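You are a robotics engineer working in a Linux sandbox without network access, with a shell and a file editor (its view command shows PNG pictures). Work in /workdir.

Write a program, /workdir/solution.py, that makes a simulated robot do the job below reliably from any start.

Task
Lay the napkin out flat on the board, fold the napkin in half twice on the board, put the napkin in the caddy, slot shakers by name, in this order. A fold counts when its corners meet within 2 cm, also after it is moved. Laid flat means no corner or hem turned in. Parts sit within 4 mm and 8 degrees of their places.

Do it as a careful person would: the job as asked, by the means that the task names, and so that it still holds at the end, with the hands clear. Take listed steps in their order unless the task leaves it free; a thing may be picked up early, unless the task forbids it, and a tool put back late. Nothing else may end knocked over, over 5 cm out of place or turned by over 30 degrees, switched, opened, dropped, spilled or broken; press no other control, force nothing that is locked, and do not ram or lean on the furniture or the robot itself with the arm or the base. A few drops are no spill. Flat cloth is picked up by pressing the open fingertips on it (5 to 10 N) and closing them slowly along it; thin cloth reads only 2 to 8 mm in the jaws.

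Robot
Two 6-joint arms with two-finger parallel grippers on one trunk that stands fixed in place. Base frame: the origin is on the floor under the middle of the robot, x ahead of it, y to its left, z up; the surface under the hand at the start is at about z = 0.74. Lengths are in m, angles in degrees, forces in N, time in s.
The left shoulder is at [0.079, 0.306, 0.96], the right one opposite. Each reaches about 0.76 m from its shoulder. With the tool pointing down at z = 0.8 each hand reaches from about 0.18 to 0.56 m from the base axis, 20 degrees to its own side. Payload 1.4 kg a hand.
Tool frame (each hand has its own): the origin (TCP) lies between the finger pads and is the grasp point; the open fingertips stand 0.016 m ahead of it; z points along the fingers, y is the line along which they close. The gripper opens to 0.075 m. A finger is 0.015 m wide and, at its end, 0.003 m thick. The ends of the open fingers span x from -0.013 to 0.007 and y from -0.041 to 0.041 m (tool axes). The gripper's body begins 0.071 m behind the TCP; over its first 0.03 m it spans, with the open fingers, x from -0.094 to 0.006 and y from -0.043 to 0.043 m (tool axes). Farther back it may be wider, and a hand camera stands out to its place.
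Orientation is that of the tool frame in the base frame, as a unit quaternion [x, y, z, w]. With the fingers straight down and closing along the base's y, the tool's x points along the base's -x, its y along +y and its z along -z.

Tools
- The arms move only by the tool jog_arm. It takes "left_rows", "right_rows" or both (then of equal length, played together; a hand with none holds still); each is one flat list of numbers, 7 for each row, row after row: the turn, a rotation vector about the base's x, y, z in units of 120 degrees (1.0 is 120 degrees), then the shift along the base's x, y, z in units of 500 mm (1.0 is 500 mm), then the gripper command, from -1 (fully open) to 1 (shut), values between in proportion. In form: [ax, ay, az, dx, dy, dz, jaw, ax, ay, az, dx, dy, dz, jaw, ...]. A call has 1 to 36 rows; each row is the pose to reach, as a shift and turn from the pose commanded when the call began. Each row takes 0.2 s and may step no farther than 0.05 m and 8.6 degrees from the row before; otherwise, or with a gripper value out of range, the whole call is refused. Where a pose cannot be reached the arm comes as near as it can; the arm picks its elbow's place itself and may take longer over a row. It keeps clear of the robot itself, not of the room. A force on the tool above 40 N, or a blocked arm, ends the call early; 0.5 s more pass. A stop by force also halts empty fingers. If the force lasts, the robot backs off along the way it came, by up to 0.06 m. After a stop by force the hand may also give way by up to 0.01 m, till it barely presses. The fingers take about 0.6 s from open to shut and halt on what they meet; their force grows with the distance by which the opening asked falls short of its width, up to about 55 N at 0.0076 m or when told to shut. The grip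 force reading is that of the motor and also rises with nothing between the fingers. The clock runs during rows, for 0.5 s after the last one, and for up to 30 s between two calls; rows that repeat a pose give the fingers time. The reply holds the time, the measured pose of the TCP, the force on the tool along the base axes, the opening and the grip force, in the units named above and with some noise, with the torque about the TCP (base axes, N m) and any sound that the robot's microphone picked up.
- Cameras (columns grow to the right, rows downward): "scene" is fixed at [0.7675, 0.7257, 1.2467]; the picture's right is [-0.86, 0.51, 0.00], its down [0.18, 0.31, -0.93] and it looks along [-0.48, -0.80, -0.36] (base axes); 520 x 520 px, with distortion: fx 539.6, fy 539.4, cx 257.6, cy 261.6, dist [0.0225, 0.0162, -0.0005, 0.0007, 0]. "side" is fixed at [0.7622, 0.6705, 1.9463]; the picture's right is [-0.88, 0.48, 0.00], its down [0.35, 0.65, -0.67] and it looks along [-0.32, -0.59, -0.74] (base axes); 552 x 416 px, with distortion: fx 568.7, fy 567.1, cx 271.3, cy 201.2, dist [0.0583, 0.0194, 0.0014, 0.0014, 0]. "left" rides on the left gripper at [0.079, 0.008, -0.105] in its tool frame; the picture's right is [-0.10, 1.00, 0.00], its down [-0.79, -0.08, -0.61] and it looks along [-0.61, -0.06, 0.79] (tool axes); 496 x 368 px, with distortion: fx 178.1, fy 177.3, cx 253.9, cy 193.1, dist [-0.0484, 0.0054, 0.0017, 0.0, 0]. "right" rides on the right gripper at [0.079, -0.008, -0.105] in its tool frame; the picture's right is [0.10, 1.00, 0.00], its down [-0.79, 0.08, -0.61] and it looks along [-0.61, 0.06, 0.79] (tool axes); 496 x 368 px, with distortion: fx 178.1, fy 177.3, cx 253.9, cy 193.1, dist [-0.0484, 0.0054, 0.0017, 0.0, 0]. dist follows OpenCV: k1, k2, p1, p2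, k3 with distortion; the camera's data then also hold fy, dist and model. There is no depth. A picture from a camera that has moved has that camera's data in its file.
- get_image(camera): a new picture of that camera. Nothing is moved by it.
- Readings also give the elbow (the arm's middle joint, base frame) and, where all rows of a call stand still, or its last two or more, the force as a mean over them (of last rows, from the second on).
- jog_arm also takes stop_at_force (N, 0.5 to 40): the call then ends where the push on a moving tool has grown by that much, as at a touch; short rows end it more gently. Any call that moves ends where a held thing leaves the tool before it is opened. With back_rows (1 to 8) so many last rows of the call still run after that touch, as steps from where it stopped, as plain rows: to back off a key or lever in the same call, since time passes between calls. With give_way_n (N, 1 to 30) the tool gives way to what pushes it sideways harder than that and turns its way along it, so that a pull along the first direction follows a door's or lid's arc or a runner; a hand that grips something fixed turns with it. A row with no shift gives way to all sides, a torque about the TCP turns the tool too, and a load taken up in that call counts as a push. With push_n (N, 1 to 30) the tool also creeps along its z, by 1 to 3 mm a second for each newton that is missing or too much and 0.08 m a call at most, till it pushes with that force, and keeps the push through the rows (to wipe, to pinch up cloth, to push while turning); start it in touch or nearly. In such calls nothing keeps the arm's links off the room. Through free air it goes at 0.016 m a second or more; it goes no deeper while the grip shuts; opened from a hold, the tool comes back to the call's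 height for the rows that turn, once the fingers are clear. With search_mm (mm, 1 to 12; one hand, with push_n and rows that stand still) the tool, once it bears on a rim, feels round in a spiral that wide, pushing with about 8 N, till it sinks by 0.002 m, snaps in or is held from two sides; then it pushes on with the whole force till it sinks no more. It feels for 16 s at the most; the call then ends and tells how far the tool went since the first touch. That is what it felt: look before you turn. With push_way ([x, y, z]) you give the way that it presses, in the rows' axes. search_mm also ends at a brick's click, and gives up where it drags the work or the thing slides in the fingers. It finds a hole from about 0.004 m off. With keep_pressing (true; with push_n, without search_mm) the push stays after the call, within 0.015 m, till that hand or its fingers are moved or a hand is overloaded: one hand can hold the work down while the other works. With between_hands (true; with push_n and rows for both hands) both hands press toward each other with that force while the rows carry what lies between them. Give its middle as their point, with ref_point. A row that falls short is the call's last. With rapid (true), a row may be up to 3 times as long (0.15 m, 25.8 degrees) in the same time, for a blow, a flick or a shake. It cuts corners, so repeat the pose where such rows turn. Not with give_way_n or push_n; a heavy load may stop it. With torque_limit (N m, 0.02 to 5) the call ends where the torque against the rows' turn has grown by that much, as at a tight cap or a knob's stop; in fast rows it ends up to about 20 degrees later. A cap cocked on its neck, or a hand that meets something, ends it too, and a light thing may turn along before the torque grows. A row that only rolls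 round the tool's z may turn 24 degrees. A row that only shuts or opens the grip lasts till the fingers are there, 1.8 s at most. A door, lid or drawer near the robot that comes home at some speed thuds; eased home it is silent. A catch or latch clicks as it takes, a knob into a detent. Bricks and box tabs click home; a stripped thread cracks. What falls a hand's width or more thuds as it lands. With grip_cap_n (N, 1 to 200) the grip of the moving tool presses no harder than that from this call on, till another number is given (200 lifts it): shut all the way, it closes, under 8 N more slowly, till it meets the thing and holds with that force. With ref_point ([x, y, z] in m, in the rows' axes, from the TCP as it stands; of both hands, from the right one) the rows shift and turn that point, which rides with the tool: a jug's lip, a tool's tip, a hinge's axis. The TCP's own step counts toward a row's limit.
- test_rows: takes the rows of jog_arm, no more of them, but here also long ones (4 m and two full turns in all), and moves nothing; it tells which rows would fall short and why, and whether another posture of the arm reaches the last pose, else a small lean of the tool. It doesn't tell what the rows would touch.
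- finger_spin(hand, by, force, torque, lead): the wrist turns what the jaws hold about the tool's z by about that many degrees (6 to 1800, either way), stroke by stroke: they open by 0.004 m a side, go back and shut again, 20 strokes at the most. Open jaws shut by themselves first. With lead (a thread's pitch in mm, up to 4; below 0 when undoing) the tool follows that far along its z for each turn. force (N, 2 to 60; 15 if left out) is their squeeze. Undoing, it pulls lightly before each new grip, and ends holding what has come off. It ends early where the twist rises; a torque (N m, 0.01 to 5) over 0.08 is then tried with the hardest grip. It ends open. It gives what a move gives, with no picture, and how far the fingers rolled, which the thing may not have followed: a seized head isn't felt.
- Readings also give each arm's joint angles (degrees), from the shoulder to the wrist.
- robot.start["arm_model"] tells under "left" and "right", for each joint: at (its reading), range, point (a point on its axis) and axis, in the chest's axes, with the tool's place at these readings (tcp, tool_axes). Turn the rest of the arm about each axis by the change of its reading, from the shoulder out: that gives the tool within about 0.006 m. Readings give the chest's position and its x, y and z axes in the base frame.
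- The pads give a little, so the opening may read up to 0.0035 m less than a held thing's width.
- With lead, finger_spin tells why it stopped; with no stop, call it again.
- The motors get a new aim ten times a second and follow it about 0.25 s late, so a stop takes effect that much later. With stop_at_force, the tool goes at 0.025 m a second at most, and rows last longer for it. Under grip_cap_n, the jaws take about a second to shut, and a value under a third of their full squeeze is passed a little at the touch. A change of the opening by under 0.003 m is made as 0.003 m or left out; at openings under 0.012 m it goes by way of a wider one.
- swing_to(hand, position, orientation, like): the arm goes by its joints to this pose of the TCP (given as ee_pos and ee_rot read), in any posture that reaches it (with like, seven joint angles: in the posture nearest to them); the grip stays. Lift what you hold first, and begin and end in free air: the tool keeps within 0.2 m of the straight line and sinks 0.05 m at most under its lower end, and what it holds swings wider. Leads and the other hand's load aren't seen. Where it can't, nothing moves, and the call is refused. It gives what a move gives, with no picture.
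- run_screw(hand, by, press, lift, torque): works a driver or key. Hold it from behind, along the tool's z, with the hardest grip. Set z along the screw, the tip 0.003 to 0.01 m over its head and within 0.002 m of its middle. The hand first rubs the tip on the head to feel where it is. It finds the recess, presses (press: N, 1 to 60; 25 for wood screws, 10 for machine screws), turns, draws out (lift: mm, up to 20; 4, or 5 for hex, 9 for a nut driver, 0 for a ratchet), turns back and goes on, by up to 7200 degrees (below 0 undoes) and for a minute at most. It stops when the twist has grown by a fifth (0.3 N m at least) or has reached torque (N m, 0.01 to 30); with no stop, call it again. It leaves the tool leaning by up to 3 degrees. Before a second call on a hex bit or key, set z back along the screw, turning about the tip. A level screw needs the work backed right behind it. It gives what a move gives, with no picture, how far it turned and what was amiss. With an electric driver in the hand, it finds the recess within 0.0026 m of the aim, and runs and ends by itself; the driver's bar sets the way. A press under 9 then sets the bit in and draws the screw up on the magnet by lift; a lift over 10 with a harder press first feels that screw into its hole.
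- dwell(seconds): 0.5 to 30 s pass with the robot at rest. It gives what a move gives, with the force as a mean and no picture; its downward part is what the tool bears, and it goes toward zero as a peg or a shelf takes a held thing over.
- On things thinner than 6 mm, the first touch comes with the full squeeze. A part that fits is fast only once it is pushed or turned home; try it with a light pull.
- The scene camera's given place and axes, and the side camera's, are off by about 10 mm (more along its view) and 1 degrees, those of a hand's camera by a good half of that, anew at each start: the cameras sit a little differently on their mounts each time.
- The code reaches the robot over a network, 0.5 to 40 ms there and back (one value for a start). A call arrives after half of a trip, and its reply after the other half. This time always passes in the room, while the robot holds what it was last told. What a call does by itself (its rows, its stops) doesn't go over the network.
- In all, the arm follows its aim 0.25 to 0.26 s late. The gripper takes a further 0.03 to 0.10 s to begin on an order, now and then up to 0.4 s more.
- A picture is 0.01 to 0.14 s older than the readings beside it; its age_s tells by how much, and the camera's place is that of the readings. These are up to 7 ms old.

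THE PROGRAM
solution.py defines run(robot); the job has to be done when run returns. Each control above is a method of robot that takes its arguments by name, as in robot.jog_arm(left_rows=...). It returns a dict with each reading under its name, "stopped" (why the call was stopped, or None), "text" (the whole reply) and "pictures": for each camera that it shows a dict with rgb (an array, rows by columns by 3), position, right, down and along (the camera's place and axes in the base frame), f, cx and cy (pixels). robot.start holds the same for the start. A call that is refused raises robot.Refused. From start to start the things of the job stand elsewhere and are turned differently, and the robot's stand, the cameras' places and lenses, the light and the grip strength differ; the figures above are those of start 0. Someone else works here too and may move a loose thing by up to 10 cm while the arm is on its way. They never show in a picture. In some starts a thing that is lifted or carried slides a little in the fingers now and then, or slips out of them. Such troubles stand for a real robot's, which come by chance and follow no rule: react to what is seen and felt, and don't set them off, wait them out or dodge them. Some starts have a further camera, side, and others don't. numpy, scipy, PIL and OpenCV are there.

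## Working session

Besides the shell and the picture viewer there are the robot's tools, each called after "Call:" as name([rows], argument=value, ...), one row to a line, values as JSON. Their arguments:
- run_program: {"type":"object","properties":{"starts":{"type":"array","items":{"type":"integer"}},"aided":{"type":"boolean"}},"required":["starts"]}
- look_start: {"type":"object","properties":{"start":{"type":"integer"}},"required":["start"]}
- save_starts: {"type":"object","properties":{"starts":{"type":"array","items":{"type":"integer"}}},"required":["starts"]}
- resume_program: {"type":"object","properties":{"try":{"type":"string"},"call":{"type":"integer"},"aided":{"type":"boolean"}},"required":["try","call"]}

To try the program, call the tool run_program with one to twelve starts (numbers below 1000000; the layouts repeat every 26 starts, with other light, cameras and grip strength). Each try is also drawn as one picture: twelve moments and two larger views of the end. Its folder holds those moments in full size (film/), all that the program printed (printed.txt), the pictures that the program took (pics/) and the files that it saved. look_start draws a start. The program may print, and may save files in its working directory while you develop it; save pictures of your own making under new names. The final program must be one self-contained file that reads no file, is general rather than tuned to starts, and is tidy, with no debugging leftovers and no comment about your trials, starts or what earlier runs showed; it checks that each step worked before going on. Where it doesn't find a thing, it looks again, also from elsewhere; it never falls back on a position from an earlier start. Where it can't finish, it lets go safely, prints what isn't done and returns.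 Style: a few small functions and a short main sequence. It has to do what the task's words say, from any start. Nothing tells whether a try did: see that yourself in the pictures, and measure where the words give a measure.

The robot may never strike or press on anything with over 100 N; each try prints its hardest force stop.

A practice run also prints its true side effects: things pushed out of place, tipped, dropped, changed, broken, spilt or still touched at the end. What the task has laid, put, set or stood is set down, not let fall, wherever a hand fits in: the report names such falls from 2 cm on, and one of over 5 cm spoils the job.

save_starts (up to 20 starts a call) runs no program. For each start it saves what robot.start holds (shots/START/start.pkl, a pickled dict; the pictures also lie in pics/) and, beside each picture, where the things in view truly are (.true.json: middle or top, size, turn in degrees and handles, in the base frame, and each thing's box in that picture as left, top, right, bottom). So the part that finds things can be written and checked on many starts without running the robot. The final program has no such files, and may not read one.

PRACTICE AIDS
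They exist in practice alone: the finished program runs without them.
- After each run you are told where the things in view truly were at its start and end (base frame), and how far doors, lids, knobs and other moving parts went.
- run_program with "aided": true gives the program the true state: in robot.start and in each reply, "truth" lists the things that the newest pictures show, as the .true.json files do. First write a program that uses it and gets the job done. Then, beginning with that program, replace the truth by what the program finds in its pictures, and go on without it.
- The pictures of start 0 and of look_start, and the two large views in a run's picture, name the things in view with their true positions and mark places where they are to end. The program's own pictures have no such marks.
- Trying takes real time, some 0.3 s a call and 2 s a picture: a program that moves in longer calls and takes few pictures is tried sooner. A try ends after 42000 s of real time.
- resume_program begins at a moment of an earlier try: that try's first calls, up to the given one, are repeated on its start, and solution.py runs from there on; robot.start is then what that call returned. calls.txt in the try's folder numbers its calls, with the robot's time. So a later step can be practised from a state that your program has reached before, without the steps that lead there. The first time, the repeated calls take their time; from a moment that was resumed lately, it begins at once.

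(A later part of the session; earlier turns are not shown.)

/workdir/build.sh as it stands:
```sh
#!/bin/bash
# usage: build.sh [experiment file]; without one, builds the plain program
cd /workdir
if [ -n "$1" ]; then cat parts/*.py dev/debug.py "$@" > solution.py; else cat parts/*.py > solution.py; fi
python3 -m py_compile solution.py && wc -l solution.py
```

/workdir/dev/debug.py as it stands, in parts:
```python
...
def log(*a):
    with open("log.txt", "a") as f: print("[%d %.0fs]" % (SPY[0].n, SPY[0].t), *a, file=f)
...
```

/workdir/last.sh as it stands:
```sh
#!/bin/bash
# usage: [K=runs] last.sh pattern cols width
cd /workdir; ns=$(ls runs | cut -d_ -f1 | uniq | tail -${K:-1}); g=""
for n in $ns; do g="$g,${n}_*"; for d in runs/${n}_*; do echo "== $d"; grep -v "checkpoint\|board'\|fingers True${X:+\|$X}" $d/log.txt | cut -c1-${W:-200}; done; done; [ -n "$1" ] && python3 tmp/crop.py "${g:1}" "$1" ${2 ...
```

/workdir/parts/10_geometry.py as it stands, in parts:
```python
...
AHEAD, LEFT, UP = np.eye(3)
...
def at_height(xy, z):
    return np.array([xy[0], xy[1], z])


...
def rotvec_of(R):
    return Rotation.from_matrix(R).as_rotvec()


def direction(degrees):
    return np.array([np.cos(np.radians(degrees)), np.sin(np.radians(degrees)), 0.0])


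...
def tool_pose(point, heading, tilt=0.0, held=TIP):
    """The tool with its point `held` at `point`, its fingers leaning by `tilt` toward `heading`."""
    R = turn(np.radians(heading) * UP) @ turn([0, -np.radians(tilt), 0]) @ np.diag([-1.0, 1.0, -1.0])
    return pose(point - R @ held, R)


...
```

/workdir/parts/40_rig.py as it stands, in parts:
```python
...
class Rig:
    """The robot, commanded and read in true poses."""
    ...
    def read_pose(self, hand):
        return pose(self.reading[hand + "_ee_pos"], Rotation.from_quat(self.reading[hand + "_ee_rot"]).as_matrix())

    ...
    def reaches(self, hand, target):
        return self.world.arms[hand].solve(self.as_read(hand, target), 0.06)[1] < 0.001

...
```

```bash
cd /workdir; cat parts/50_napkin_sight.py parts/60_cloth.py exp/base.py exp/p1.py dev/debug.py
```

```text
# ---------------------------------------------------------------- seeing the napkin

NAPKIN_SIDE = 0.318
COMPARTMENT_MIDDLE = np.array([-0.036, 0.0, 0.006])


def viewing_pose(rig, hand, point, heading, height=0.99):
    """A pose from which the hand's camera sees the point well clear of the fingers."""
    for tilt in range(0, 50, 5):
        for z in (height, height - 0.03):
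            T = tool_pose(at_height(point, z), heading, tilt, held=np.zeros(3))
            ray, camera = T[:3, :3] @ unit([-0.3, 0, 0.95]), apply(T, CAMERA_PLACE)
            T = shifted(T, point - camera - ray * (point[2] - camera[2]) / ray[2])
            if rig.reaches(hand, T):
                return T
    return T


def look_from_both_sides(rig, point):
    """Two pictures of the same place, one from either hand."""
    aims = {hand: point + 0.1 * side_of(hand) * LEFT + 0.02 * AHEAD for hand in HANDS}
    rig.openings.update(dict.fromkeys(HANDS, 0.0))
    rig.travel({hand: viewing_pose(rig, hand, aim, 0.5 * rig.bearing(hand, aim)) for hand, aim in aims.items()})
    return [rig.look(hand) for hand in HANDS]


# ---------------------------------------------------------------- handling the napkin

PRESS = {"push_n": 7, "push_way": [0, 0, -1]}


class Pinch:
    """Two places for the open fingertips; `share` is how much of the way between them the first finger goes."""

    def __init__(self, first, second, facing, share=0.5):
        self.middle, self.across = (first + second) / 2, unit((second - first) * [1, 1, 0])
        self.bite, self.slope = np.linalg.norm(second - first), np.arcsin(unit(second - first)[2])
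        self.heading = facing + wrap(heading_of(self.across) + 90 - facing, 180)
        self.drift = (share - 0.5) * self.across

    def pose(self, rig, hand):
        """The most upright pose for this pinch that the arm reaches."""
        poses = [leaned(tool_pose(self.middle, self.heading, tilt), self.slope * np.cross(self.across, UP))
                 for tilt in range(0, 48, 3)]
        return next((T for T in poses if rig.reaches(hand, T) and rig.reaches(hand, shifted(T, 0.04 * UP))), poses[-1])

    def rows(self, openings):
        """Rows in which the jaws go through these openings while the fingers keep to their shares."""
        return [(np.r_[self.drift * (openings[0] - opening), 0, 0, 0], opening) for opening in openings[1:]]


def hem_pinch(hem, outward, depth, facing):
    """One finger holds the cloth down; the other, on the bare board, pushes all layers of the hem up to it."""
    return Pinch(hem - depth * outward + 0.004 * UP, hem + 0.012 * outward, facing, share=0)


def pick_up(rig, pinches):
    """Presses the fingertips on the cloth and closes them; returns whether every hand holds some."""
    poses = {hand: pinch.pose(rig, hand) for hand, pinch in pinches.items()}
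    above = {hand: shifted(T, 0.013 * UP) for hand, T in poses.items()}
    rig.openings.update({hand: pinch.bite for hand, pinch in pinches.items()})
    if rig.travel({hand: shifted(T, 0.03 * UP) for hand, T in above.items()}) or rig.go(above, 0.1):
        return False
    rig.settle(above)
    rig.grip({hand: pinch.bite for hand, pinch in pinches.items()}, rows=7, **PRESS)
    steps = np.r_[np.linspace(1, 0, int(max(pinch.bite for pinch in pinches.values()) / 0.0042) + 1), 0, 0, 0]
    rig.jog({hand: pinch.rows(pinch.bite * steps) for hand, pinch in pinches.items()}, **PRESS)
    rig.rise(pinches, BOARD_Z + 0.024, 0.05)
    return holds_cloth(rig, pinches)


def holds_cloth(rig, hands):
    return all(rig.gap(hand) > 0.0006 for hand in hands)


def let_go(rig, pinches):
    """Opens the jaws the way they closed, and lifts the hands away."""
    rig.jog({hand: pinch.rows(np.r_[0, np.linspace(0.013, pinch.bite, 5), pinch.bite]) for hand, pinch in pinches.items()})
    rig.rise(pinches, CLEAR_Z, 0.1)


def carry_between(rig, board, path, width, headings, speed=0.1):
    """Carries an edge of the cloth, `width` long, between both hands along a path in the board's frame."""
    stopped = rig.go({hand: [tool_pose(apply(board, point + side_of(hand) * width / 2 * LEFT), headings[hand])
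                             for point in np.array(path)] for hand in HANDS}, speed)
    return not stopped and holds_cloth(rig, HANDS)


def board_top(rig):
    return shifted(rig.world.frame("board"), BOARD_SIZE[2] * UP)


def place_on_board(rig, size, wished):
    """The frame of the place nearest to `wished` where a cloth of this size lies wholly on the board."""
    board, play = board_top(rig), (BOARD_SIZE[:2] - size) / 2 - 0.008
    offset = np.clip(apply(np.linalg.inv(board), at_height(wished, BOARD_Z))[:2], -play, play)
    return board @ pose([*offset, 0])


def draw_nearer(rig, napkin, corners):
    """Slides the napkin so that both hands get at their corners."""
    grid = Grid((0, 0), (0.3, 0.3), 0.01)
    board = board_top(rig)
    excess = sum(np.maximum(np.linalg.norm(corners[hand][:2] + grid.xy - rig.world.arms[hand].base[:2], axis=-1) - 0.5, 0) ** 2
                 for hand in HANDS)
    outline = napkin.outline[:, :2] - board[:2, 3]
    fits = ((outline.min(0) + grid.xy > -BOARD_SIZE[:2] / 2 - 0.02) & (outline.max(0) + grid.xy < BOARD_SIZE[:2] / 2 + 0.02)).all(-1)
    step = at_height(grid.peak(fits - excess - 0.02 * (grid.xy ** 2).sum(-1)), 0)
    hand = rig.nearer(napkin.middle)
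    across = 0.025 * direction(rig.bearing(hand, napkin.middle) + 90)
    pinches = {hand: Pinch(napkin.middle - across, napkin.middle + across, rig.bearing(hand, napkin.middle))}
    if pick_up(rig, pinches):
        rig.go({hand: shifted(rig.tool(hand), 1.15 * step - 0.005 * UP)}, 0.08)
    let_go(rig, pinches)


def shake_out(rig, corners, way, inset):
    """Lifts the napkin by two corners and lays it down, drawing it away from the robot (way 1) or toward it (-1)."""
    along = unit(corners["left"] - corners["right"])
    pinches = {}
    for hand, corner in corners.items():
        outward, ahead = side_of(hand) * along, np.cross(along, UP)
        edge = corner - inset * way * ahead - 0.4 * inset * outward
        pinches[hand] = Pinch(edge - 0.035 * outward, edge, rig.bearing(hand, corner), share=0)
    if pick_up(rig, pinches):
        place, top = place_on_board(rig, NAPKIN_SIDE, (0.3, 0)), NAPKIN_SIDE + 0.005
        width = NAPKIN_SIDE - 0.074 - 0.8 * inset
        end = NAPKIN_SIDE / 2 - inset
        path = [(-0.05, top), (-0.185, top), (-0.165, top - 0.045), (-0.095, top - 0.105),
                (end - 0.09, 0.068), (end - 0.02, 0.023), (end, 0.008)]
        carry_between(rig, place, [(way * x, 0, z) for x, z in path], width, dict.fromkeys(HANDS, heading_of(place[:3, 0])))
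        for hand, pinch in pinches.items():
            pinch.drift = -0.5 * side_of(hand) * place[:3, 1]
    let_go(rig, pinches)


def folding_hand(rig):
    return "left" if board_top(rig)[1, 3] > 0.02 else "right"


def fold_lengthwise(rig, middles):
    """Lifts the flat napkin by the middles of its side hems, so that it hangs in half, and lays it down so."""
    along = unit(middles["left"] - middles["right"])
    across = 0.018 * np.cross(along, UP)
    pinches = {}
    for hand, middle in middles.items():
        point = middle - 0.016 * side_of(hand) * along
        pinches[hand] = Pinch(point - across, point + across, -90 * side_of(hand))
    if pick_up(rig, pinches):
        place = place_on_board(rig, (NAPKIN_SIDE / 2 + 0.01, NAPKIN_SIDE), (0.41, 0.15 * side_of(folding_hand(rig))))
        width = np.linalg.norm(rig.tip("left") - rig.tip("right"))
        rig.rise(HANDS, BOARD_Z + 0.17, 0.1)
        path = [(0.13, 0, 0.17), (0.11, 0, 0.14), (0.03, 0, 0.085), (-0.04, 0, 0.025), (-0.07, 0, 0.008)]
        carry_between(rig, place, path, width, {hand: heading_of(-side_of(hand) * place[:3, 1]) for hand in HANDS})
    let_go(rig, pinches)


def fold_across(rig, right_end, left_end):
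    """Turns the right end of the strip over onto its left end, like the page of a book."""
    hand, outward, depth = folding_hand(rig), unit(right_end - left_end), 0.045
    pinch = hem_pinch(right_end, outward, depth, 0)
    if pick_up(rig, {hand: pinch}):
        middle, radius = (right_end + left_end) / 2, np.linalg.norm(right_end - left_end) / 2 - depth
        arc = [middle + radius * np.cos(angle) * outward + (0.015 + 0.9 * radius * np.sin(angle)) * UP
               for angle in np.linspace(0, np.pi, 9)[1:]]
        rig.go({hand: [tool_pose(point, pinch.heading) for point in arc]}, 0.1)
    rig.grip({hand: FULL_OPENING}, rows=4)
    rig.rise([hand], CLEAR_Z, 0.1)


def compartment(rig):
    return rig.world.frame("caddy") @ pose(COMPARTMENT_MIDDLE)


def slide_into_caddy(rig, closed_corner, open_corner):
    """Draws the folded napkin by its closed corner over the rim of the caddy, low, so that it keeps its folds."""
    hand = "right" if rig.distance("right", closed_corner) < 0.57 else "left"
    pinch = hem_pinch(closed_corner, unit(closed_corner - open_corner), 0.035, -45)
    if pick_up(rig, {hand: pinch}):
        path = [(0.06, 0.12, 0.049), (0.02, 0.02, 0.034), (-0.08, -0.08, 0.01)]
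        rig.go({hand: [tool_pose(at_height(rig.tip(hand), 0.79), pinch.heading)] +
                [tool_pose(point, heading) for point, heading in zip(apply(compartment(rig), path), (-20, -35, -45))]}, 0.08)
    rig.grip({hand: 0.05}, rows=4)
    rig.rise([hand], CLEAR_Z, 0.1)
X, Y = np.eye(3)[:2]
START = int(os.getcwd().split("start")[-1].split("_")[0]) if "start" in os.getcwd() else 0
def state(rig, tag, cams=()):
    for c in cams or ("scene",):
        im = SPY[0].get_image(camera=c)["pictures"][c]["rgb"]
        if cams: cv2.imwrite("s%03d_%s_%s.png" % (SPY[0].n, tag, c), im[..., ::-1])
    C = truth("napkin", "own_corners"); B = truth("board", "top")
    d = lambda i, j: int(round(1000 * np.linalg.norm(C[i] - C[j])))
    log("@" + tag, ((C - B) * 1000).round().astype(int).tolist(), "sides", [d(0, 1), d(1, 2), d(2, 3), d(3, 0)], "diag", [d(0, 2), d(1, 3)],
        "open", truth("napkin", "lies_open"), "top", int(1000 * (truth("napkin", "top_z") - BOARD_Z)))
    return C
def resumed(robot, run, k):
    import glob
    return restore(robot, sorted(glob.glob("/workdir/runs/%s_start%d/cp*.pkl" % (run, START)))[k], START)[0]
def variant():
    L = open("/workdir/tmp/queue.txt").read().split("\n"); open("/workdir/tmp/queue.txt", "w").write("\n".join(L[1:]))
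    log("variant", L[0]); return eval("dict(" + L[0] + ")")
def spread(C):
    return int(1000 * max(np.linalg.norm(a - b) for a in C for b in C))

def truth_now(rig):
    SPY[0].get_image(camera="scene"); return truth("napkin", "own_corners")
class Obj:
    def __init__(s, **k): s.__dict__.update(k)
def survey(rig):
    w = rig.world
    w.reset("board", truth("board", "top")); w.reset("caddy", truth("caddy", "top") + [0.036, 0, 0])
    for hand in HANDS:
        B = board_top(rig)[:3, 3]; views = []
        for k, (dh, z) in enumerate(((0, 0.99), (-45, 0.93), (45, 0.97), (0, 0.9))):
            T = viewing_pose(rig, hand, B, rig.bearing(hand, B) + dh, z)
            if not rig.reaches(hand, T): log("no view", hand, dh); continue
            rig.travel({hand: T})
            views.append(rig.look(hand, rough=k < 2))
            if len(views) == 2: log("fingers", w.register_fingers(hand, views[0], views[0].tool_in_camera, np.max([v.rgb.max(2) for v in views], 0)))
    RIG[:] = [rig]
def sight(rig, tag, point=None):
    views = look_from_both_sides(rig, board_top(rig)[:3, 3]) if point is None else [near_look(rig, point)]
    C = state(rig, tag)
    pickle.dump(dict(views=[dict(v.__dict__, rgb=v.rgb.astype(np.float16), free=v.free.astype(np.uint8)) for v in views], state=rig.world.state, C=C, open=truth("napkin", "lies_open")), open("k%03d_%s.pkl" % (SPY[0].n, tag), "wb"))
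    z = BOARD_Z if point is None else point[2]
    g = Grid(board_top(rig)[:3, 3] if point is None else point, (0.44, 0.44) if point is None else (0.3, 0.3), 0.001); P = [g.picture(v, z + 0.002) for v in views]
    w = [s * (0.001 + np.exp(-np.linalg.norm(g.xy - v.place[:2], axis=-1) / 0.01 + 20)) for (c, s), v in zip(P, views)]
    im = np.clip(sum(c * k[..., None] for (c, s), k in zip(P, w)) / (sum(w)[..., None] + 1e-9), 0, 255).astype(np.uint8)[..., ::-1].copy()
    for c in C: cv2.circle(im, tuple(int(k) for k in g.cell(c)[::-1]), 4, (0, 255, 0), 1)
    cv2.imwrite("s%03d_%s.png" % (SPY[0].n, tag), im[::-1, ::-1]); checkpoint(rig)
    return C * [1, 1, 0] + BOARD_Z * UP
def near_look(rig, point):
    hand = rig.nearer(point); rig.openings[hand] = FULL_OPENING
    rig.travel({hand: viewing_pose(rig, hand, point, 0.5 * rig.bearing(hand, point), 0.93)})
    return rig.look(hand)
_pick_up = pick_up
def pick_up(rig, pinches):
    n = SPY[0].n; ok = _pick_up(rig, pinches)
    log("pick", ok, [(h[0], "t%d" % round(np.degrees(np.arccos(-p.pose(rig, h)[2, 2]))), ((rig.tip(h) - p.middle - p.drift * p.bite)[:2] * 1000).round().astype(int).tolist(), rig.gap(h)) for h, p in pinches.items()])
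    return ok
def pairs(C, way):
    "the two corners on the far (1) or near (-1) side"
    k = max(range(4), key=lambda i: way * (C[i] + C[(i + 1) % 4])[0]); a, b = sorted((C[k], C[(k + 1) % 4]), key=lambda p: p[1])
    return {"right": a, "left": b}
def flatten(rig):
    C = sight(rig, "start"); P = pairs(C, 1)
    if max(rig.distance(h, p) for h, p in P.items()) > 0.57:
        draw_nearer(rig, Obj(middle=at_height(truth("napkin"), BOARD_Z), outline=truth("napkin", "corners")), P)
        C = sight(rig, "drawn"); P = pairs(C, 1)
    shake_out(rig, P, 1, 0.02); C = sight(rig, "flat1")
    shake_out(rig, pairs(C, -1), -1, 0.014); return sight(rig, "flat2")
def fold1(rig, C):
    F, N = pairs(C, 1), pairs(C, -1)
    fold_lengthwise(rig, {h: (F[h] + N[h]) / 2 for h in HANDS}); return sight(rig, "fold1")
def fold2(rig, C):
    S = C[np.argsort(C[:, 1])]; R, L = S[:2].mean(0), S[2:].mean(0); back = np.cross(UP, unit(L - R))
    fold_across(rig, R + 0.073 * back, L + 0.073 * back)
    C = sight(rig, "fold2"); log("SPREAD2", spread(truth("napkin", "own_corners"))); return L, (R + L) / 2 + 0.15 * back
def stow(rig, L, O):
    slide_into_caddy(rig, O, L); K = compartment(rig)[:3, 3]
    sight(rig, "stowed", K); log("SPREAD3", spread(truth("napkin", "own_corners")), ((truth("napkin") - K) * 1000).round())
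def experiment(robot):
    rig = Rig(robot); survey(rig)
    stow(rig, *fold2(rig, fold1(rig, flatten(rig))))


# ---- development only
import pickle, os, time, sys, traceback
np.set_printoptions(suppress=True, linewidth=200, precision=3)
class Spy:
    def __init__(s, robot):
        s.r, s.start, s.Refused, s.n = robot, robot.start, robot.Refused, 0
        s.truth = robot.start.get("truth"); s.calls = []; s.t = 0; s.boards = [t for t in s.truth or [] if t["name"] == "board"]
    def __getattr__(s, name):
        def call(**kw):
            r = getattr(s.r, name)(**kw); s.n += 1; s.t = r.get("t", s.t)
            if r.get("truth"): s.truth = r["truth"]
            s.boards = s.boards or [t for t in s.truth or [] if t["name"] == "board"]
            if r.get("stopped"): log("STOPPED", r["stopped"])
            for k in r:
                if "reach" in k or "short" in k: log(k, r[k])
            s.calls.append((name, kw, {k: v for k, v in r.items() if k != "pictures"}))
            return r
        return call
SPY = [None]
def log(*a):
    with open("log.txt", "a") as f: print("[%d %.0fs]" % (SPY[0].n, SPY[0].t), *a, file=f)
def truth(name, key="centre"):
    v = np.array([t[key] for t in SPY[0].truth if t["name"] == name and key in t][0])
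    if RIG and key in ("centre", "top", "own_corners", "corners"):
        b = [t for t in SPY[0].boards if "yaw" in t][0]
        v = apply(RIG[0].world.frame("board") @ np.linalg.inv(pose([*b.get("top", b.get("centre"))[:2], TABLE_Z], turn(np.radians(b["yaw"] + 90) * UP))), v)
    return v
RIG = []
def snap(tag, cams=("scene",)):
    for c in cams:
        if c in ("side",) and c not in SIDE: continue
        im = SPY[0].get_image(camera=c)["pictures"][c]["rgb"]
        cv2.imwrite("s%03d_%s_%s.png" % (SPY[0].n, tag, c), im[..., ::-1])
    t = [t for t in SPY[0].truth or [] if t["name"] == "napkin"]
    if t: log("snap", tag, t[0]["own_corners"], {k: v for k, v in t[0].items() if k not in ("own_corners", "corners", "name")})
SIDE = ["side"]
def keep(tag, obj):
    pickle.dump(obj.__dict__ if isinstance(obj, View) else obj, open("k%03d_%s.pkl" % (SPY[0].n, tag), "wb"))
def checkpoint(rig, **extra):
    pickle.dump(({k: v for k, v in rig.__dict__.items() if k not in ("robot", "world")}, rig.world.state, rig.world.covariance, extra), open("cp%03d.pkl" % SPY[0].n, "wb"))
    log("checkpoint")
def restore(robot, path, start):
    class R0: pass
    r0 = R0(); r0.start = pickle.load(open("/workdir/shots/%d/start.pkl" % start, "rb"))
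    rig = Rig(r0); d, rig.world.state, rig.world.covariance, extra = pickle.load(open(path, "rb"))
    rig.__dict__.update(d); rig.robot = robot
    RIG[:] = [rig]
    if 'left_ee_pos' in robot.start: rig.reading = robot.start
    return rig, extra
def run(robot):
    SPY[0] = Spy(robot)
    try: experiment(SPY[0])
    except Exception: log(traceback.format_exc())
    finally: pickle.dump(SPY[0].calls, open("calls.pkl", "wb"))
```

```bash
cd /workdir; cat tmp/crop.py; ls runs/052_start5; K=1 ./last.sh 's*start*' 5 380 | head -120; python3 - <<'E'
import json,glob,numpy as np
for s in range(26):
    f=glob.glob(f'shots/{s}/pics/*scene*.true.json')[0]
    T=json.load(open(f)); T=T if isinstance(T,list) else T.get('things',T)
    b=[t for t in T if t['name']=='board'][0]; n=[t for t in T if t['name']=='napkin'][0]
    B=np.array(b.get('top',b.get('centre')))
    print(s,B[:2].round(2),((np.array(n['own_corners'])-B)*1000).round().astype(int).tolist(),round(n['top_z']-.762,3),n.get('lies_open'))
E
```

```text
import sys,glob,os,cv2,numpy as np
# usage: crop.py 'rundirglob' 'pat,pat' cols width : montage, scene pictures cropped round the napkin
d,pat,cols,w=sys.argv[1],sys.argv[2],int(sys.argv[3]),int(sys.argv[4]); ims=[]
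for run in sorted(r for g in d.split(',') for r in glob.glob('/workdir/runs/'+g)):
  for f in sorted(f for p in pat.split(',') for f in glob.glob(f'{run}/{p}.png')):
    im=cv2.imread(f)
    if 'scene' in f or 'side' in f:
        g=im.astype(int); m=(g[...,2]>1.7*g[...,1])&(g[...,2]>70)&(abs(g[...,0]-g[...,1])<0.2*g[...,1])
        wh=(g.min(2)>0.6*g.max(2))&(g.max(2)>110); k=np.ones((7,7),np.uint8)
        m=cv2.dilate(m.astype(np.uint8),k)*wh; m=cv2.GaussianBlur(m.astype(np.float32),(0,0),25); y,x=np.unravel_index(m.argmax(),m.shape)
        r=100 if 'scene' in f else 80
        y=np.clip(y,r,im.shape[0]-r);x=np.clip(x,r,im.shape[1]-r); im=im[y-r:y+r,x-r:x+r]
    elif im.shape[1]==496: im=im[10:330,94:414]
    im=cv2.resize(im,(w,w),interpolation=cv2.INTER_CUBIC if im.shape[0]<w else cv2.INTER_AREA)
    cv2.putText(im,run.split('start')[-1]+' '+os.path.basename(f)[5:-4],(3,12),0,0.42,(0,255,255),1); ims.append(im)
while len(ims)%cols: ims.append(ims[0]*0)
cv2.imwrite('/workdir/tmp/m.png',np.vstack([np.hstack(ims[i:i+cols]) for i in range(0,len(ims),cols)]))
calls.pkl
calls.txt
cp016.pkl
cp029.pkl
cp046.pkl
cp062.pkl
cp079.pkl
cp092.pkl
cp107.pkl
film
film.png
k016_start.pkl
k029_drawn.pkl
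k046_flat1.pkl
k062_flat2.pkl
k079_fold1.pkl
k092_fold2.pkl
k107_stowed.pkl
log.txt
pics
printed.txt
s016_start.png
s029_drawn.png
s046_flat1.png
s062_flat2.png
s079_fold1.png
s092_fold2.png
s107_stowed.png
solution.py
== runs/052_start12
[20 27s] @start [[175, -64, 14], [112, 119, 1], [-87, -31, 1], [-46, -159, 1]] sides [194, 249, 134, 241] diag [264, 320] open 0.44 top 54
[26 45s] pick True [('r', 't6', [5, 0], 0.0026)]
[34 56s] @drawn [[73, 34, 10], [49, 197, 1], [-144, 18, 1], [-49, -69, 1]] sides [165, 263, 129, 160] diag [218, 283] open 0.43 top 41
[35 59s] right hand out of reach, approached as far as the arm can row 8 (row 8: the arm would meet the other arm; short by 0.006 m and 0.0 degrees)
[35 59s] pick False [('r', 't15', [4, -19], 0.035), ('l', 't36', [-3, 14], 0.035)]
[41 64s] @flat1 [[73, 34, 10], [49, 197, 1], [-144, 18, 1], [-49, -69, 1]] sides [165, 263, 129, 160] diag [218, 283] open 0.43 top 41
[46 75s] left hand out of reach, approached as far as the arm can row 8 (row 8: the arm is stretched; short by 0.001 m and 0.0 degrees)
[47 75s] STOPPED stopped in row 1 (left hand): the arm was blocked (hand on the other arm); the commanded pose is now the measured one
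[47 75s] pick True [('r', 't0', [10, -7], 0.002), ('l', 't45', [-7, 0], 0.0018)]
[55 93s] @flat2 [[64, 53, 6], [49, 85, 1], [-145, 34, 1], [-214, 33, 30]] sides [36, 201, 75, 280] diag [210, 270] open 0.26 top 43
[59 101s] left hand out of reach, approached as far as the arm can row 1 (row 1: the arm would meet the other arm; short by 0.008 m and 1.0 degrees)
[59 101s] right hand out of reach, approached as far as the arm can row 1 (row 1: the arm would meet the other arm; short by 0.01 m and 2.0 degrees)
[62 108s] pick False [('l', 't45', [3, -3], 0.0), ('r', 't0', [-2, 4], 0.0)]
[66 117s] left hand out of reach, approached as far as the arm can row 19 (row 19: joint 4 at its end (1 is at the shoulder); short by 0.009 m and 9.0 degrees)
[69 117s] @fold1 [[51, 53, 5], [41, 92, 1], [-149, 37, 2], [-205, 24, -21]] sides [40, 198, 62, 259] diag [201, 256] open 0.31 top 25
[74 130s] pick True [('r', 't4', [-37, -1], 0.0036)]
[82 142s] @fold2 [[94, 96, 10], [48, 114, 1], [58, 95, 12], [9, 49, 4]] sides [50, 24, 68, 97] diag [36, 76] open 0.14 top 48
[82 142s] SPREAD2 97
[83 145s] right hand out of reach, approached as far as the arm can row 8 (row 8: joint 4 at its end (1 is at the shoulder); short by 0.004 m and 2.0 degrees)
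[83 145s] pick False [('r', 't45', [12, -150], 0.0467)]
[87 149s] @stowed [[94, 96, 10], [48, 114, 1], [58, 95, 12], [9, 49, 4]] sides [50, 24, 68, 97] diag [36, 76] open 0.14 top 48
[87 149s] SPREAD3 97 [ 51. 472.  31.]
== runs/052_start2
[20 26s] @start [[122, 14, 1], [38, 188, 1], [-150, 18, 3], [-91, -105, 1]] sides [194, 254, 137, 244] diag [272, 321] open 0.45 top 53
[25 38s] STOPPED stopped in row 10 (left hand): the held thing left the tool; the commanded pose is now the measured one
[26 39s] pick True [('l', 't0', [0, 3], 0.0029)]
[34 50s] @drawn [[98, -77, 1], [17, 55, 1], [-175, -15, 4], [-107, -213, -3]] sides [155, 204, 209, 246] diag [280, 295] open 0.48 top 43
[41 60s] pick False [('r', 't30', [19, 2], 0.0021), ('l', 't6', [2, 3], 0.0)]
[48 67s] @flat1 [[105, -72, 1], [14, 64, 1], [-177, -16, 3], [-107, -214, -3]] sides [164, 207, 210, 255] diag [288, 303] open 0.5 top 43
[56 79s] pick True [('r', 't0', [6, -6], 0.0023), ('l', 't0', [-1, 5], 0.0017)]
[64 96s] @flat2 [[104, -128, 1], [67, 167, 1], [-119, 71, 2], [-204, -153, -3]] sides [297, 209, 240, 309] diag [299, 419] open 0.77 top 24
[72 111s] pick True [('l', 't0', [3, 3], 0.0017), ('r', 't0', [3, 1], 0.0013)]
[80 125s] @fold1 [[-27, -91, 8], [-84, 201, 1], [-59, 108, 1], [-10, -141, 1]] sides [298, 96, 254, 53] diag [202, 350] open 0.46 top 37
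[85 137s] pick True [('l', 't7', [5, -9], 0.0019)]
[93 154s] @fold2 [[-42, -4, 8], [-95, 182, 1], [-54, 102, 1], [-120, -8, 29]] sides [194, 90, 131, 81] diag [107, 194] open 0.29 top 50
[93 154s] SPREAD2 193
[98 165s] pick True [('r', 't5', [-1, 8], 0.0017)]
[106 185s] @stowed [[1, -443, -2], [-54, -256, -15], [56, -300, 10], [-71, -454, 10]] sides [196, 122, 201, 74] diag [154, 201] open 0.32 top 30
[106 185s] SPREAD3 201 [ 10. -38.   8.]
== runs/052_start23
[20 27s] @start [[122, -78, 14], [106, 117, 1], [-123, 21, 1], [-120, -108, 1]] sides [196, 248, 129, 244] diag [265, 319] open 0.43 top 50
[25 46s] pick True [('r', 't0', [-2, -1], 0.0031)]
[32 57s] @drawn [[32, -8, 13], [65, 164, 1], [-151, 36, 1], [-154, -39, 1]] sides [176, 251, 75, 189] diag [189, 299] open 0.37 top 37
[33 59s] right hand out of reach, approached as far as the arm can row 5 (row 5: the arm would meet the other arm; short by 0.006 m and 0.0 degrees)
[33 59s] pick False [('r', 't0', [-4, -17], 0.0351), ('l', 't15', [3, 15], 0.0351)]
[39 63s] @flat1 [[32, -8, 13], [65, 164, 1], [-151, 36, 1], [-154, -39, 1]] sides [176, 251, 75, 189] diag [189, 299] open 0.37 top 37
[40 65s] left hand out of reach, approached as far as the arm can row 6 (row 6: the arm would meet the other arm; short by 0.023 m and 5.0 degrees)
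[40 65s] right hand out of reach, approached as far as the arm can row 6 (row 6: the arm would meet the robot's body; short by 0.004 m and 0.0 degrees)
[40 65s] pick False [('r', 't0', [11, -21], 0.0348), ('l', 't45', [4, 40], 0.0351)]
[41 66s] right hand out of reach, approached as far as the arm can row 2 (row 2: the arm would meet the robot's body; short by 0.005 m and 0.0 degrees)
[45 68s] @flat2 [[32, -8, 13], [65, 164, 1], [-151, 36, 1], [-154, -39, 1]] sides [176, 251, 75, 189] diag [189, 299] open 0.37 top 37
[46 71s] left hand out of reach, approached as far as the arm can row 9 (row 9: the arm would meet the other arm; short by 0.005 m and 3.0 degrees)
[46 71s] right hand out of reach, approached as far as the arm can row 9 (row 9: the arm would meet the other arm; short by 0.008 m and 5.0 degrees)
[46 71s] pick False [('l', 't18', [-10, 24], 0.0359), ('r', 't0', [15, -33], 0.0359)]
[51 76s] @fold1 [[32, -8, 13], [65, 164, 1], [-151, 36, 1], [-154, -39, 1]] sides [176, 251, 75, 189] diag [189, 299] open 0.37 top 37
[52 80s] right hand out of reach, approached as far as the arm can row 17 (row 17: the arm would meet the robot's body; short by 0.022 m and 0.0 degrees)
[52 80s] pick False [('r', 't4', [-3, -29], 0.0569)]
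[58 86s] @fold2 [[32, -8, 13], [66, 164, 1], [-151, 36, 1], [-154, -39, 1]] sides [176, 251, 75, 189] diag [189, 299] open 0.37 top 37
[58 86s] SPREAD2 298
[59 90s] STOPPED stopped in row 16 (right hand): the arm was blocked (arm near the robot's body); the commanded pose is now the measured one
[59 90s] pick False [('r', 't5', [-4, -27], 0.0473)]
[63 94s] @stowed [[32, -8, 13], [66, 164, 1], [-151, 37, 1], [-154, -38, 1]] sides [176, 251, 75, 189] diag [189, 299] open 0.37 top 37
[63 94s] SPREAD3 298 [-29. 322.  25.]
== runs/052_start25
[20 26s] @start [[172, -28, 14], [96, 146, 1], [-91, -22, 1], [-47, -142, 1]] sides [190, 251, 128, 247] diag [263, 321] open 0.44 top 55
[28 45s] pick True [('r', 't6', [3, -1], 0.0032)]
[36 55s] @drawn [[71, -70, 11], [-1, 87, 1], [-180, -86, 2], [-112, -210, -1]] sides [173, 250, 141, 230] diag [252, 317] open 0.45 top 39
[37 58s] left hand out of reach, approached as far as the arm can row 8 (row 8: the arm would meet the other arm; short by 0.008 m and 1.0 degrees)
[37 58s] right hand out of reach, approached as far as the arm can row 8 (row 8: the arm would meet the other arm; short by 0.029 m and 2.0 degrees)
[37 58s] pick False [('r', 't6', [9, -18], 0.035), ('l', 't9', [-9, 18], 0.035)]
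[43 63s] @flat1 [[71, -70, 11], [-1, 87, 1], [-180, -86, 2], [-112, -210, -1]] sides [173, 250, 141, 230] diag [252, 317] open 0.45 top 39
[49 74s] left hand out of reach, approached as far as the arm can row 8 (row 8: the arm can't take that pose from this posture; short by 0.001 m and 0.0 degrees)
[50 76s] pick False [('r', 't0', [1, -3], 0.0019), ('l', 't45', [9, -14], 0.0)]
[57 85s] @flat2 [[72, -70, 11], [-2, 88, 1], [-184, -101, 2], [-116, -207, 0]] sides [175, 263, 126, 232] diag [258, 316] open 0.45 top 40
[58 88s] STOPPED stopped in row 10 (left hand): the arm was blocked (hand on the other arm); the commanded pose is now the measured one
[58 88s] left hand out of reach, approached as far as the arm can row 10 (row 10: the arm would meet the other arm; short by 0.008 m and 2.0 degrees)
[58 88s] right hand out of reach, approached as far as the arm can row 10 (row 10: the arm would meet the other arm; short by 0.004 m and 4.0 degrees)
[58 88s] pick False [('l', 't9', [5, 77], 0.036), ('r', 't0', [-4, 1], 0.036)]
[63 92s] @fold1 [[72, -70, 11], [-2, 88, 1], [-184, -101, 2], [-116, -207, 0]] sides [175, 263, 126, 232] diag [258, 316] open 0.45 top 40
[69 104s] pick True [('r', 't4', [-12, -1], 0.0034)]
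[77 116s] @fold2 [[64, -63, 11], [-9, 87, 1], [-47, 17, 21], [-24, -85, 1]] sides [167, 82, 106, 91] diag [137, 173] open 0.23 top 39
[77 116s] SPREAD2 172
[78 119s] right hand out of reach, approached as far as the arm can row 10 (row 10: joint 4 at its end (1 is at the shoulder); short by 0.009 m and 5.0 degrees)
[78 119s] pick False [('r', 't45', [19, -52], 0.0467)]
[82 123s] @stowed [[64, -63, 11], [-8, 87, 1], [-47, 17, 21], [-25, -85, 1]] sides [167, 82, 106, 91] diag [137, 173] open 0.23 top 39
[82 123s] SPREAD3 172 [ 20. 346.  29.]
== runs/052_start5
[10 16s] no view right -45
[10 16s] no view right 45
[16 20s] @start [[149, -19, 13], [110, 171, 1], [-119, 32, 1], [-81, -92, 1]] sides [194, 267, 131, 241] diag [273, 325] open 0.43 top 52
[21 38s] pick True [('l', 't0', [2, 0], 0.003)]
[29 56s] @drawn [[73, -150, 13], [16, 27, 1], [-194, -37, 3], [-171, -230, -21]] sides [186, 219, 196, 258] diag [289, 319] open 0.45 top 41
[37 68s] pick True [('r', 't39', [14, 3], 0.0016), ('l', 't0', [-2, 4], 0.0022)]
[46 87s] @flat1 [[135, -190, 8], [133, 111, 1], [-182, 105, 5], [-157, -211, 1]] sides [301, 314, 317, 293] diag [433, 433] open 0.94 top 15
[54 98s] pick True [('r', 't0', [4, 1], 0.002), ('l', 't0', [-5, 0], 0.0018)]
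[62 116s] @flat2 [[131, -201, 7], [121, 113, 1], [-182, 109, 1], [-180, -195, 1]] sides [314, 302, 304, 311] diag [441, 430] open 0.96 top 16
[70 141s] pick True [('l', 't0', [-1, 2], 0.0017), ('r', 't18', [10, 13], 0.0017)]
[79 158s] @fold1 [[130, -192, 9], [118, 126, 2], [114, 136, 1], [128, -183, 1]] sides [317, 11, 319, 12] diag [328, 308] open 0.51 top 17
[84 170s] pick True [('l', 't4', [4, -6], 0.0023)]
[92 185s] @fold2 [[102, 156, 2], [122, 108, 1], [118, 117, 1], [110, 134, 16]] sides [52, 10, 24, 27] diag [43, 33] open 0.28 top 28
[92 185s] SPREAD2 52
[100 199s] pick True [('l', 't5', [-1, 2], 0.0018)]
[107 220s] @stowed [[-27, -267, -15], [-5, -320, -15], [-8, -312, -15], [-23, -293, -4]] sides [57, 9, 26, 29] diag [48, 34] open 0.28 top 7
[107 220s] SPREAD3 56 [-26. -14.   4.]
0 [ 0.41 -0.22] [[173, -28, 13], [122, 164, 1], [-89, 30, 1], [-60, -103, 1]] 0.053 0.45
1 [ 0.5  -0.02] [[138, -47, 14], [82, 138, 1], [-119, -12, 2], [-84, -139, 1]] 0.055 0.43
2 [0.52 0.08] [[122, 13, 1], [39, 188, 1], [-150, 19, 3], [-91, -105, 1]] 0.054 0.45
3 [ 0.46 -0.06] [[154, 27, 14], [31, 182, 1], [-133, -23, 5], [-38, -116, 1]] 0.051 0.41
4 [ 0.34 -0.21] [[173, -42, 11], [91, 134, 1], [-90, -40, 1], [-32, -166, 1]] 0.054 0.46
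5 [0.36 0.34] [[149, -16, 13], [106, 173, 1], [-120, 30, 1], [-79, -94, 1]] 0.053 0.43
6 [ 0.51 -0.12] [[165, -42, 14], [105, 144, 1], [-104, -3, 1], [-68, -127, 1]] 0.057 0.44
7 [ 0.41 -0.  ] [[138, -42, 15], [117, 151, 1], [-116, 47, 1], [-101, -81, 1]] 0.056 0.43
8 [ 0.46 -0.06] [[128, -27, 14], [83, 161, 1], [-131, 25, 1], [-109, -99, 1]] 0.052 0.45
9 [0.44 0.14] [[132, -40, 12], [122, 74, 31], [-126, 59, 1], [-112, -80, 1]] 0.059 0.4
10 [ 0.41 -0.11] [[126, -14, 14], [87, 173, 1], [-136, 38, 1], [-111, -87, 1]] 0.054 0.45
11 [ 0.5 -0.1] [[175, -110, 15], [128, 75, 1], [-92, -61, 1], [-63, -187, 1]] 0.055 0.44
12 [ 0.51 -0.2 ] [[175, -64, 14], [112, 119, 1], [-87, -31, 1], [-46, -159, 1]] 0.055 0.44
13 [ 0.44 -0.26] [[191, -27, 13], [119, 153, 1], [-76, -6, 1], [-26, -135, 1]] 0.054 0.45
14 [0.4 0.2] [[141, -35, 14], [92, 153, 1], [-131, 25, 1], [-105, -97, 1]] 0.052 0.44
15 [ 0.5  -0.01] [[129, -81, 14], [108, 112, 1], [-122, 8, 1], [-117, -118, 1]] 0.054 0.45
16 [ 0.41 -0.  ] [[138, -9, 13], [64, 173, 1], [-127, 14, 1], [-76, -121, 1]] 0.055 0.46
17 [ 0.51 -0.1 ] [[168, -14, 15], [120, 175, 1], [-94, 38, 1], [-60, -91, 1]] 0.056 0.43
18 [ 0.5  -0.01] [[144, -34, 15], [52, 133, 1], [-125, -52, 1], [-68, -157, 1]] 0.057 0.42
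19 [0.46 0.04] [[148, -45, 14], [73, 128, 1], [-111, -49, 1], [-63, -171, 1]] 0.057 0.46
20 [ 0.46 -0.06] [[148, -54, 14], [75, 128, 1], [-116, -35, 1], [-76, -157, 1]] 0.055 0.44
21 [ 0.36 -0.07] [[165, -64, 15], [104, 117, 1], [-106, -43, 1], [-66, -161, 1]] 0.055 0.44
22 [ 0.46 -0.11] [[154, -56, 14], [89, 129, 1], [-131, -22, 1], [-75, -152, 1]] 0.055 0.44
23 [ 0.35 -0.26] [[122, -78, 14], [106, 117, 1], [-123, 21, 1], [-120, -108, 1]] 0.051 0.43
24 [ 0.41 -0.01] [[165, -33, 15], [61, 129, 1], [-100, -67, 1], [-37, -179, 1]] 0.057 0.44
25 [ 0.46 -0.06] [[172, -27, 14], [95, 146, 1], [-91, -22, 1], [-46, -142, 1]] 0.056 0.44
```

View /workdir/tmp/m.png

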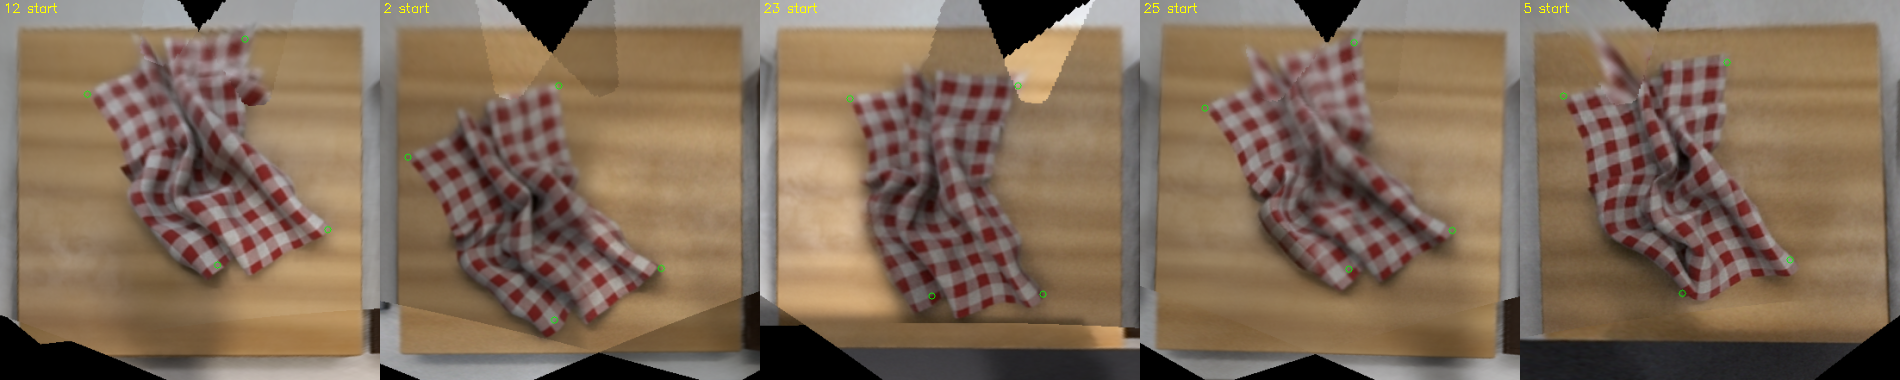

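```bash
cd /workdir; ls exp tmp | tr '\n' ' '; grep -l test_rows exp/*.py; cat $(grep -l test_rows exp/*.py | tail -1) | head -40; python3 - <<'E'
import pickle,glob
for f in sorted(glob.glob('runs/03[2-5]*/calls.pkl'))[:4]:
    C=pickle.load(open(f,'rb')); T=[c for c in C if c[0]=='test_rows']
    if T:
        print(f,len(T))
        for c in T[:3]: print({k:v for k,v in c[2].items() if k!='truth'})
        break
E
python3 -c "import mujoco" 
```

```text
exp: base.py cloth.py common.py e1.py e10.py e11.py e12.py e13.py e14.py e15.py e16.py e17.py e18.py e19.py e2.py e20.py e21.py e3.py e4.py e5.py e6.py e7.py e8.py e9.py p1.py  tmp: coll.pkl crop.py fits.pkl load.py m.png m1.png m2.png m3.png mont.py queue.txt summ.py t1.py t10.py t11.py t12.py t2.py t20.py t21.py t22.py t3.py t4.py t5.py t6.py t7.py t8.py t9.py exp/e12.py
exp/e6.py
def experiment(robot):
    rig = resumed(robot, "015", 0); V = variant()
    C = state(rig, "fold1"); B = truth("board", "top")
    M = C.mean(0) + V["f"] * 0.16 * X; h = "right"
    ok = pinch3(rig, {h: (M, 0, 0 * X)}, V["b"], V.get("n", 7)); state(rig, "pinched", ("right",))
    if not ok: return
    H = {h: 0}; a = at_height(rig.tip(h), BOARD_Z)
    carry(rig, {h: [a + 0.2 * UP]}, H); state(rig, "hang", ("scene", "right")); log(rig.gap(h))
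    path = lambda L: {h: [at_height([a[0], B[1]], BOARD_Z + z) - y * Y for y, z in L]}
    carry(rig, path(((-0.18, 0.195), (-0.06, 0.145), (0.02, 0.09))), H); state(rig, "mid", ("scene",))
    carry(rig, path(((0.10, 0.03), (0.15, 0.012))), H)
    let_go(rig, {h: 0 * X}, 0.03)
    top_view(rig, "fold2", truth("napkin")); C = state(rig, "fold2", ("scene",)); log("SPREAD", spread(C)); park(rig); checkpoint(rig)
    if V.get("probe"):
        def rows(P): return {h + "_rows": [float(v) for v in np.r_[np.degrees(rotvec_of(T[:3, :3] @ rig.read_pose(h)[:3, :3].T)) / 120, (T - rig.read_pose(h))[:3, 3] / 0.5, 0]] for h, T in P.items()}
        def probe(name, make):
            pre = make(0.30); rig.go(pre)
            for d in np.arange(0.24, 0.0, -0.01):
                r = robot.r.test_rows(**rows({h: rig.as_read(h, T) for h, T in make(d).items()}))
                if "short" in r["text"] or "meet" in r["text"]: log(name, "fails at", round(d, 3), r["text"][:150].replace("\n", " ")); return
            log(name, "never fails", r["text"][:100])
        c = np.array([0.38, 0.0, 0.87])
        for tilt in (0, 20, 30, 40):
            probe("facing %d" % tilt, lambda d: {h: tool_pose(c + side_of(h) * d / 2 * Y, -side_of(h) * 90, tilt) for h in HANDS})
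        probe("side", lambda d: {h: tool_pose(c + side_of(h) * d / 2 * Y, 0, 0) for h in HANDS})
        probe("radial20", lambda d: {h: tool_pose(c + side_of(h) * d / 2 * Y, -side_of(h) * 40, 20) for h in HANDS})
        probe("radial35", lambda d: {h: tool_pose(c + side_of(h) * d / 2 * Y, -side_of(h) * 45, 35) for h in HANDS})
```

```bash
cd /workdir; cat > exp/q1.py <<'E'
def experiment(robot):
    rig = Rig(robot); h = "right"; A = rig.read_pose(h); base = rig.world.arms[h].base
    def test(P):
        rows = [float(v) for T in P for v in np.r_[np.degrees(rotvec_of(T[:3, :3] @ A[:3, :3].T)) / 120, (T - A)[:3, 3] / 0.5, 0]]
        return robot.r.test_rows(right_rows=rows)
    r = test([A]); log({k: v for k, v in r.items() if k != "truth"})
    r = test([tool_pose(at_height(base + 0.3 * AHEAD, 0.77), 0), tool_pose(at_height(base + 0.1 * AHEAD, 0.77), 0)]); log({k: v for k, v in r.items() if k != "truth"})
    for z in (0.77, 0.93, 1.08):
        for b in (0, -15):
          for head, tilt in ((0, 0), (0, -15), (0, -30), (0, 15), (45, 0), (-45, 0), (90, 0), (90, 20)):
            if b and head not in (0, 90): continue
            lo, hi, why = 0.08, 0.30, ""
            for _ in range(5):
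                m = (lo + hi) / 2
                t = test([tool_pose(at_height(base + k * direction(b), z), head, tilt) for k in (0.28, m)])["text"]
                if "short" in t or "meet" in t: lo, why = m, t
                else: hi = m
            log(z, b, head, tilt, "min r %.3f" % hi, "own model", rig.reaches(h, tool_pose(at_height(base + lo * direction(b), z), head, tilt)), why[why.find("row"):][:70].replace("\n", " "))
E
./build.sh exp/base.py exp/q1.py
```

```text
837 solution.py
```

Call:
run_program(starts=[23], aided=true)

```text
start 23: the program ran to its end; ended at 2 s after 212 calls; force stops 0; side effects: none; picture: runs/053_start23/film.png
truly, at the start (base frame, m): napkin middle [0.338, -0.255, 0.775], its own corners [[0.468, -0.34, 0.776], [0.452, -0.145, 0.763], [0.223, -0.241, 0.763], [0.226, -0.37, 0.763]], 43% lying open; board top [0.346, -0.262, 0.762], turned -90.0 degrees; caddy top [0.303, -0.62, 0.746], turned -90.0 degrees; cheese shaker middle [0.412, 0.017, 0.788], turned 111.0 degrees; chili shaker middle [0.247, 0.064, 0.788], turned -58.0 degrees; basil shaker middle [0.423, 0.079, 0.788], turned -49.0 degrees; garlic shaker middle [0.302, 0.03, 0.788], turned -96.0 degrees; fennel shaker middle [0.365, 0.114, 0.788], turned 113.0 degrees; shaker stand middle [0.376, 0.062, 0.753], turned -96.0 degrees; board middle [0.346, -0.262, 0.751], turned -90.0 degrees; caddy middle [0.339, -0.62, 0.755], turned -90.0 degrees
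truly, at the end (base frame, m): napkin middle [0.338, -0.255, 0.775], its own corners [[0.468, -0.34, 0.776], [0.452, -0.145, 0.763], [0.223, -0.241, 0.763], [0.226, -0.37, 0.763]], 43% lying open; board top [0.346, -0.262, 0.762], turned -90.0 degrees; caddy top [0.303, -0.62, 0.746], turned -90.0 degrees; cheese shaker middle [0.412, 0.017, 0.788], turned 111.0 degrees; chili shaker middle [0.247, 0.064, 0.788], turned -58.0 degrees; basil shaker middle [0.423, 0.079, 0.788], turned -49.0 degrees; garlic shaker middle [0.302, 0.03, 0.788], turned -96.0 degrees; fennel shaker middle [0.365, 0.114, 0.788], turned 113.0 degrees; shaker stand middle [0.376, 0.062, 0.753], turned -96.0 degrees; board middle [0.346, -0.262, 0.751], turned -90.0 degrees; caddy middle [0.339, -0.62, 0.755], turned -90.0 degrees
```

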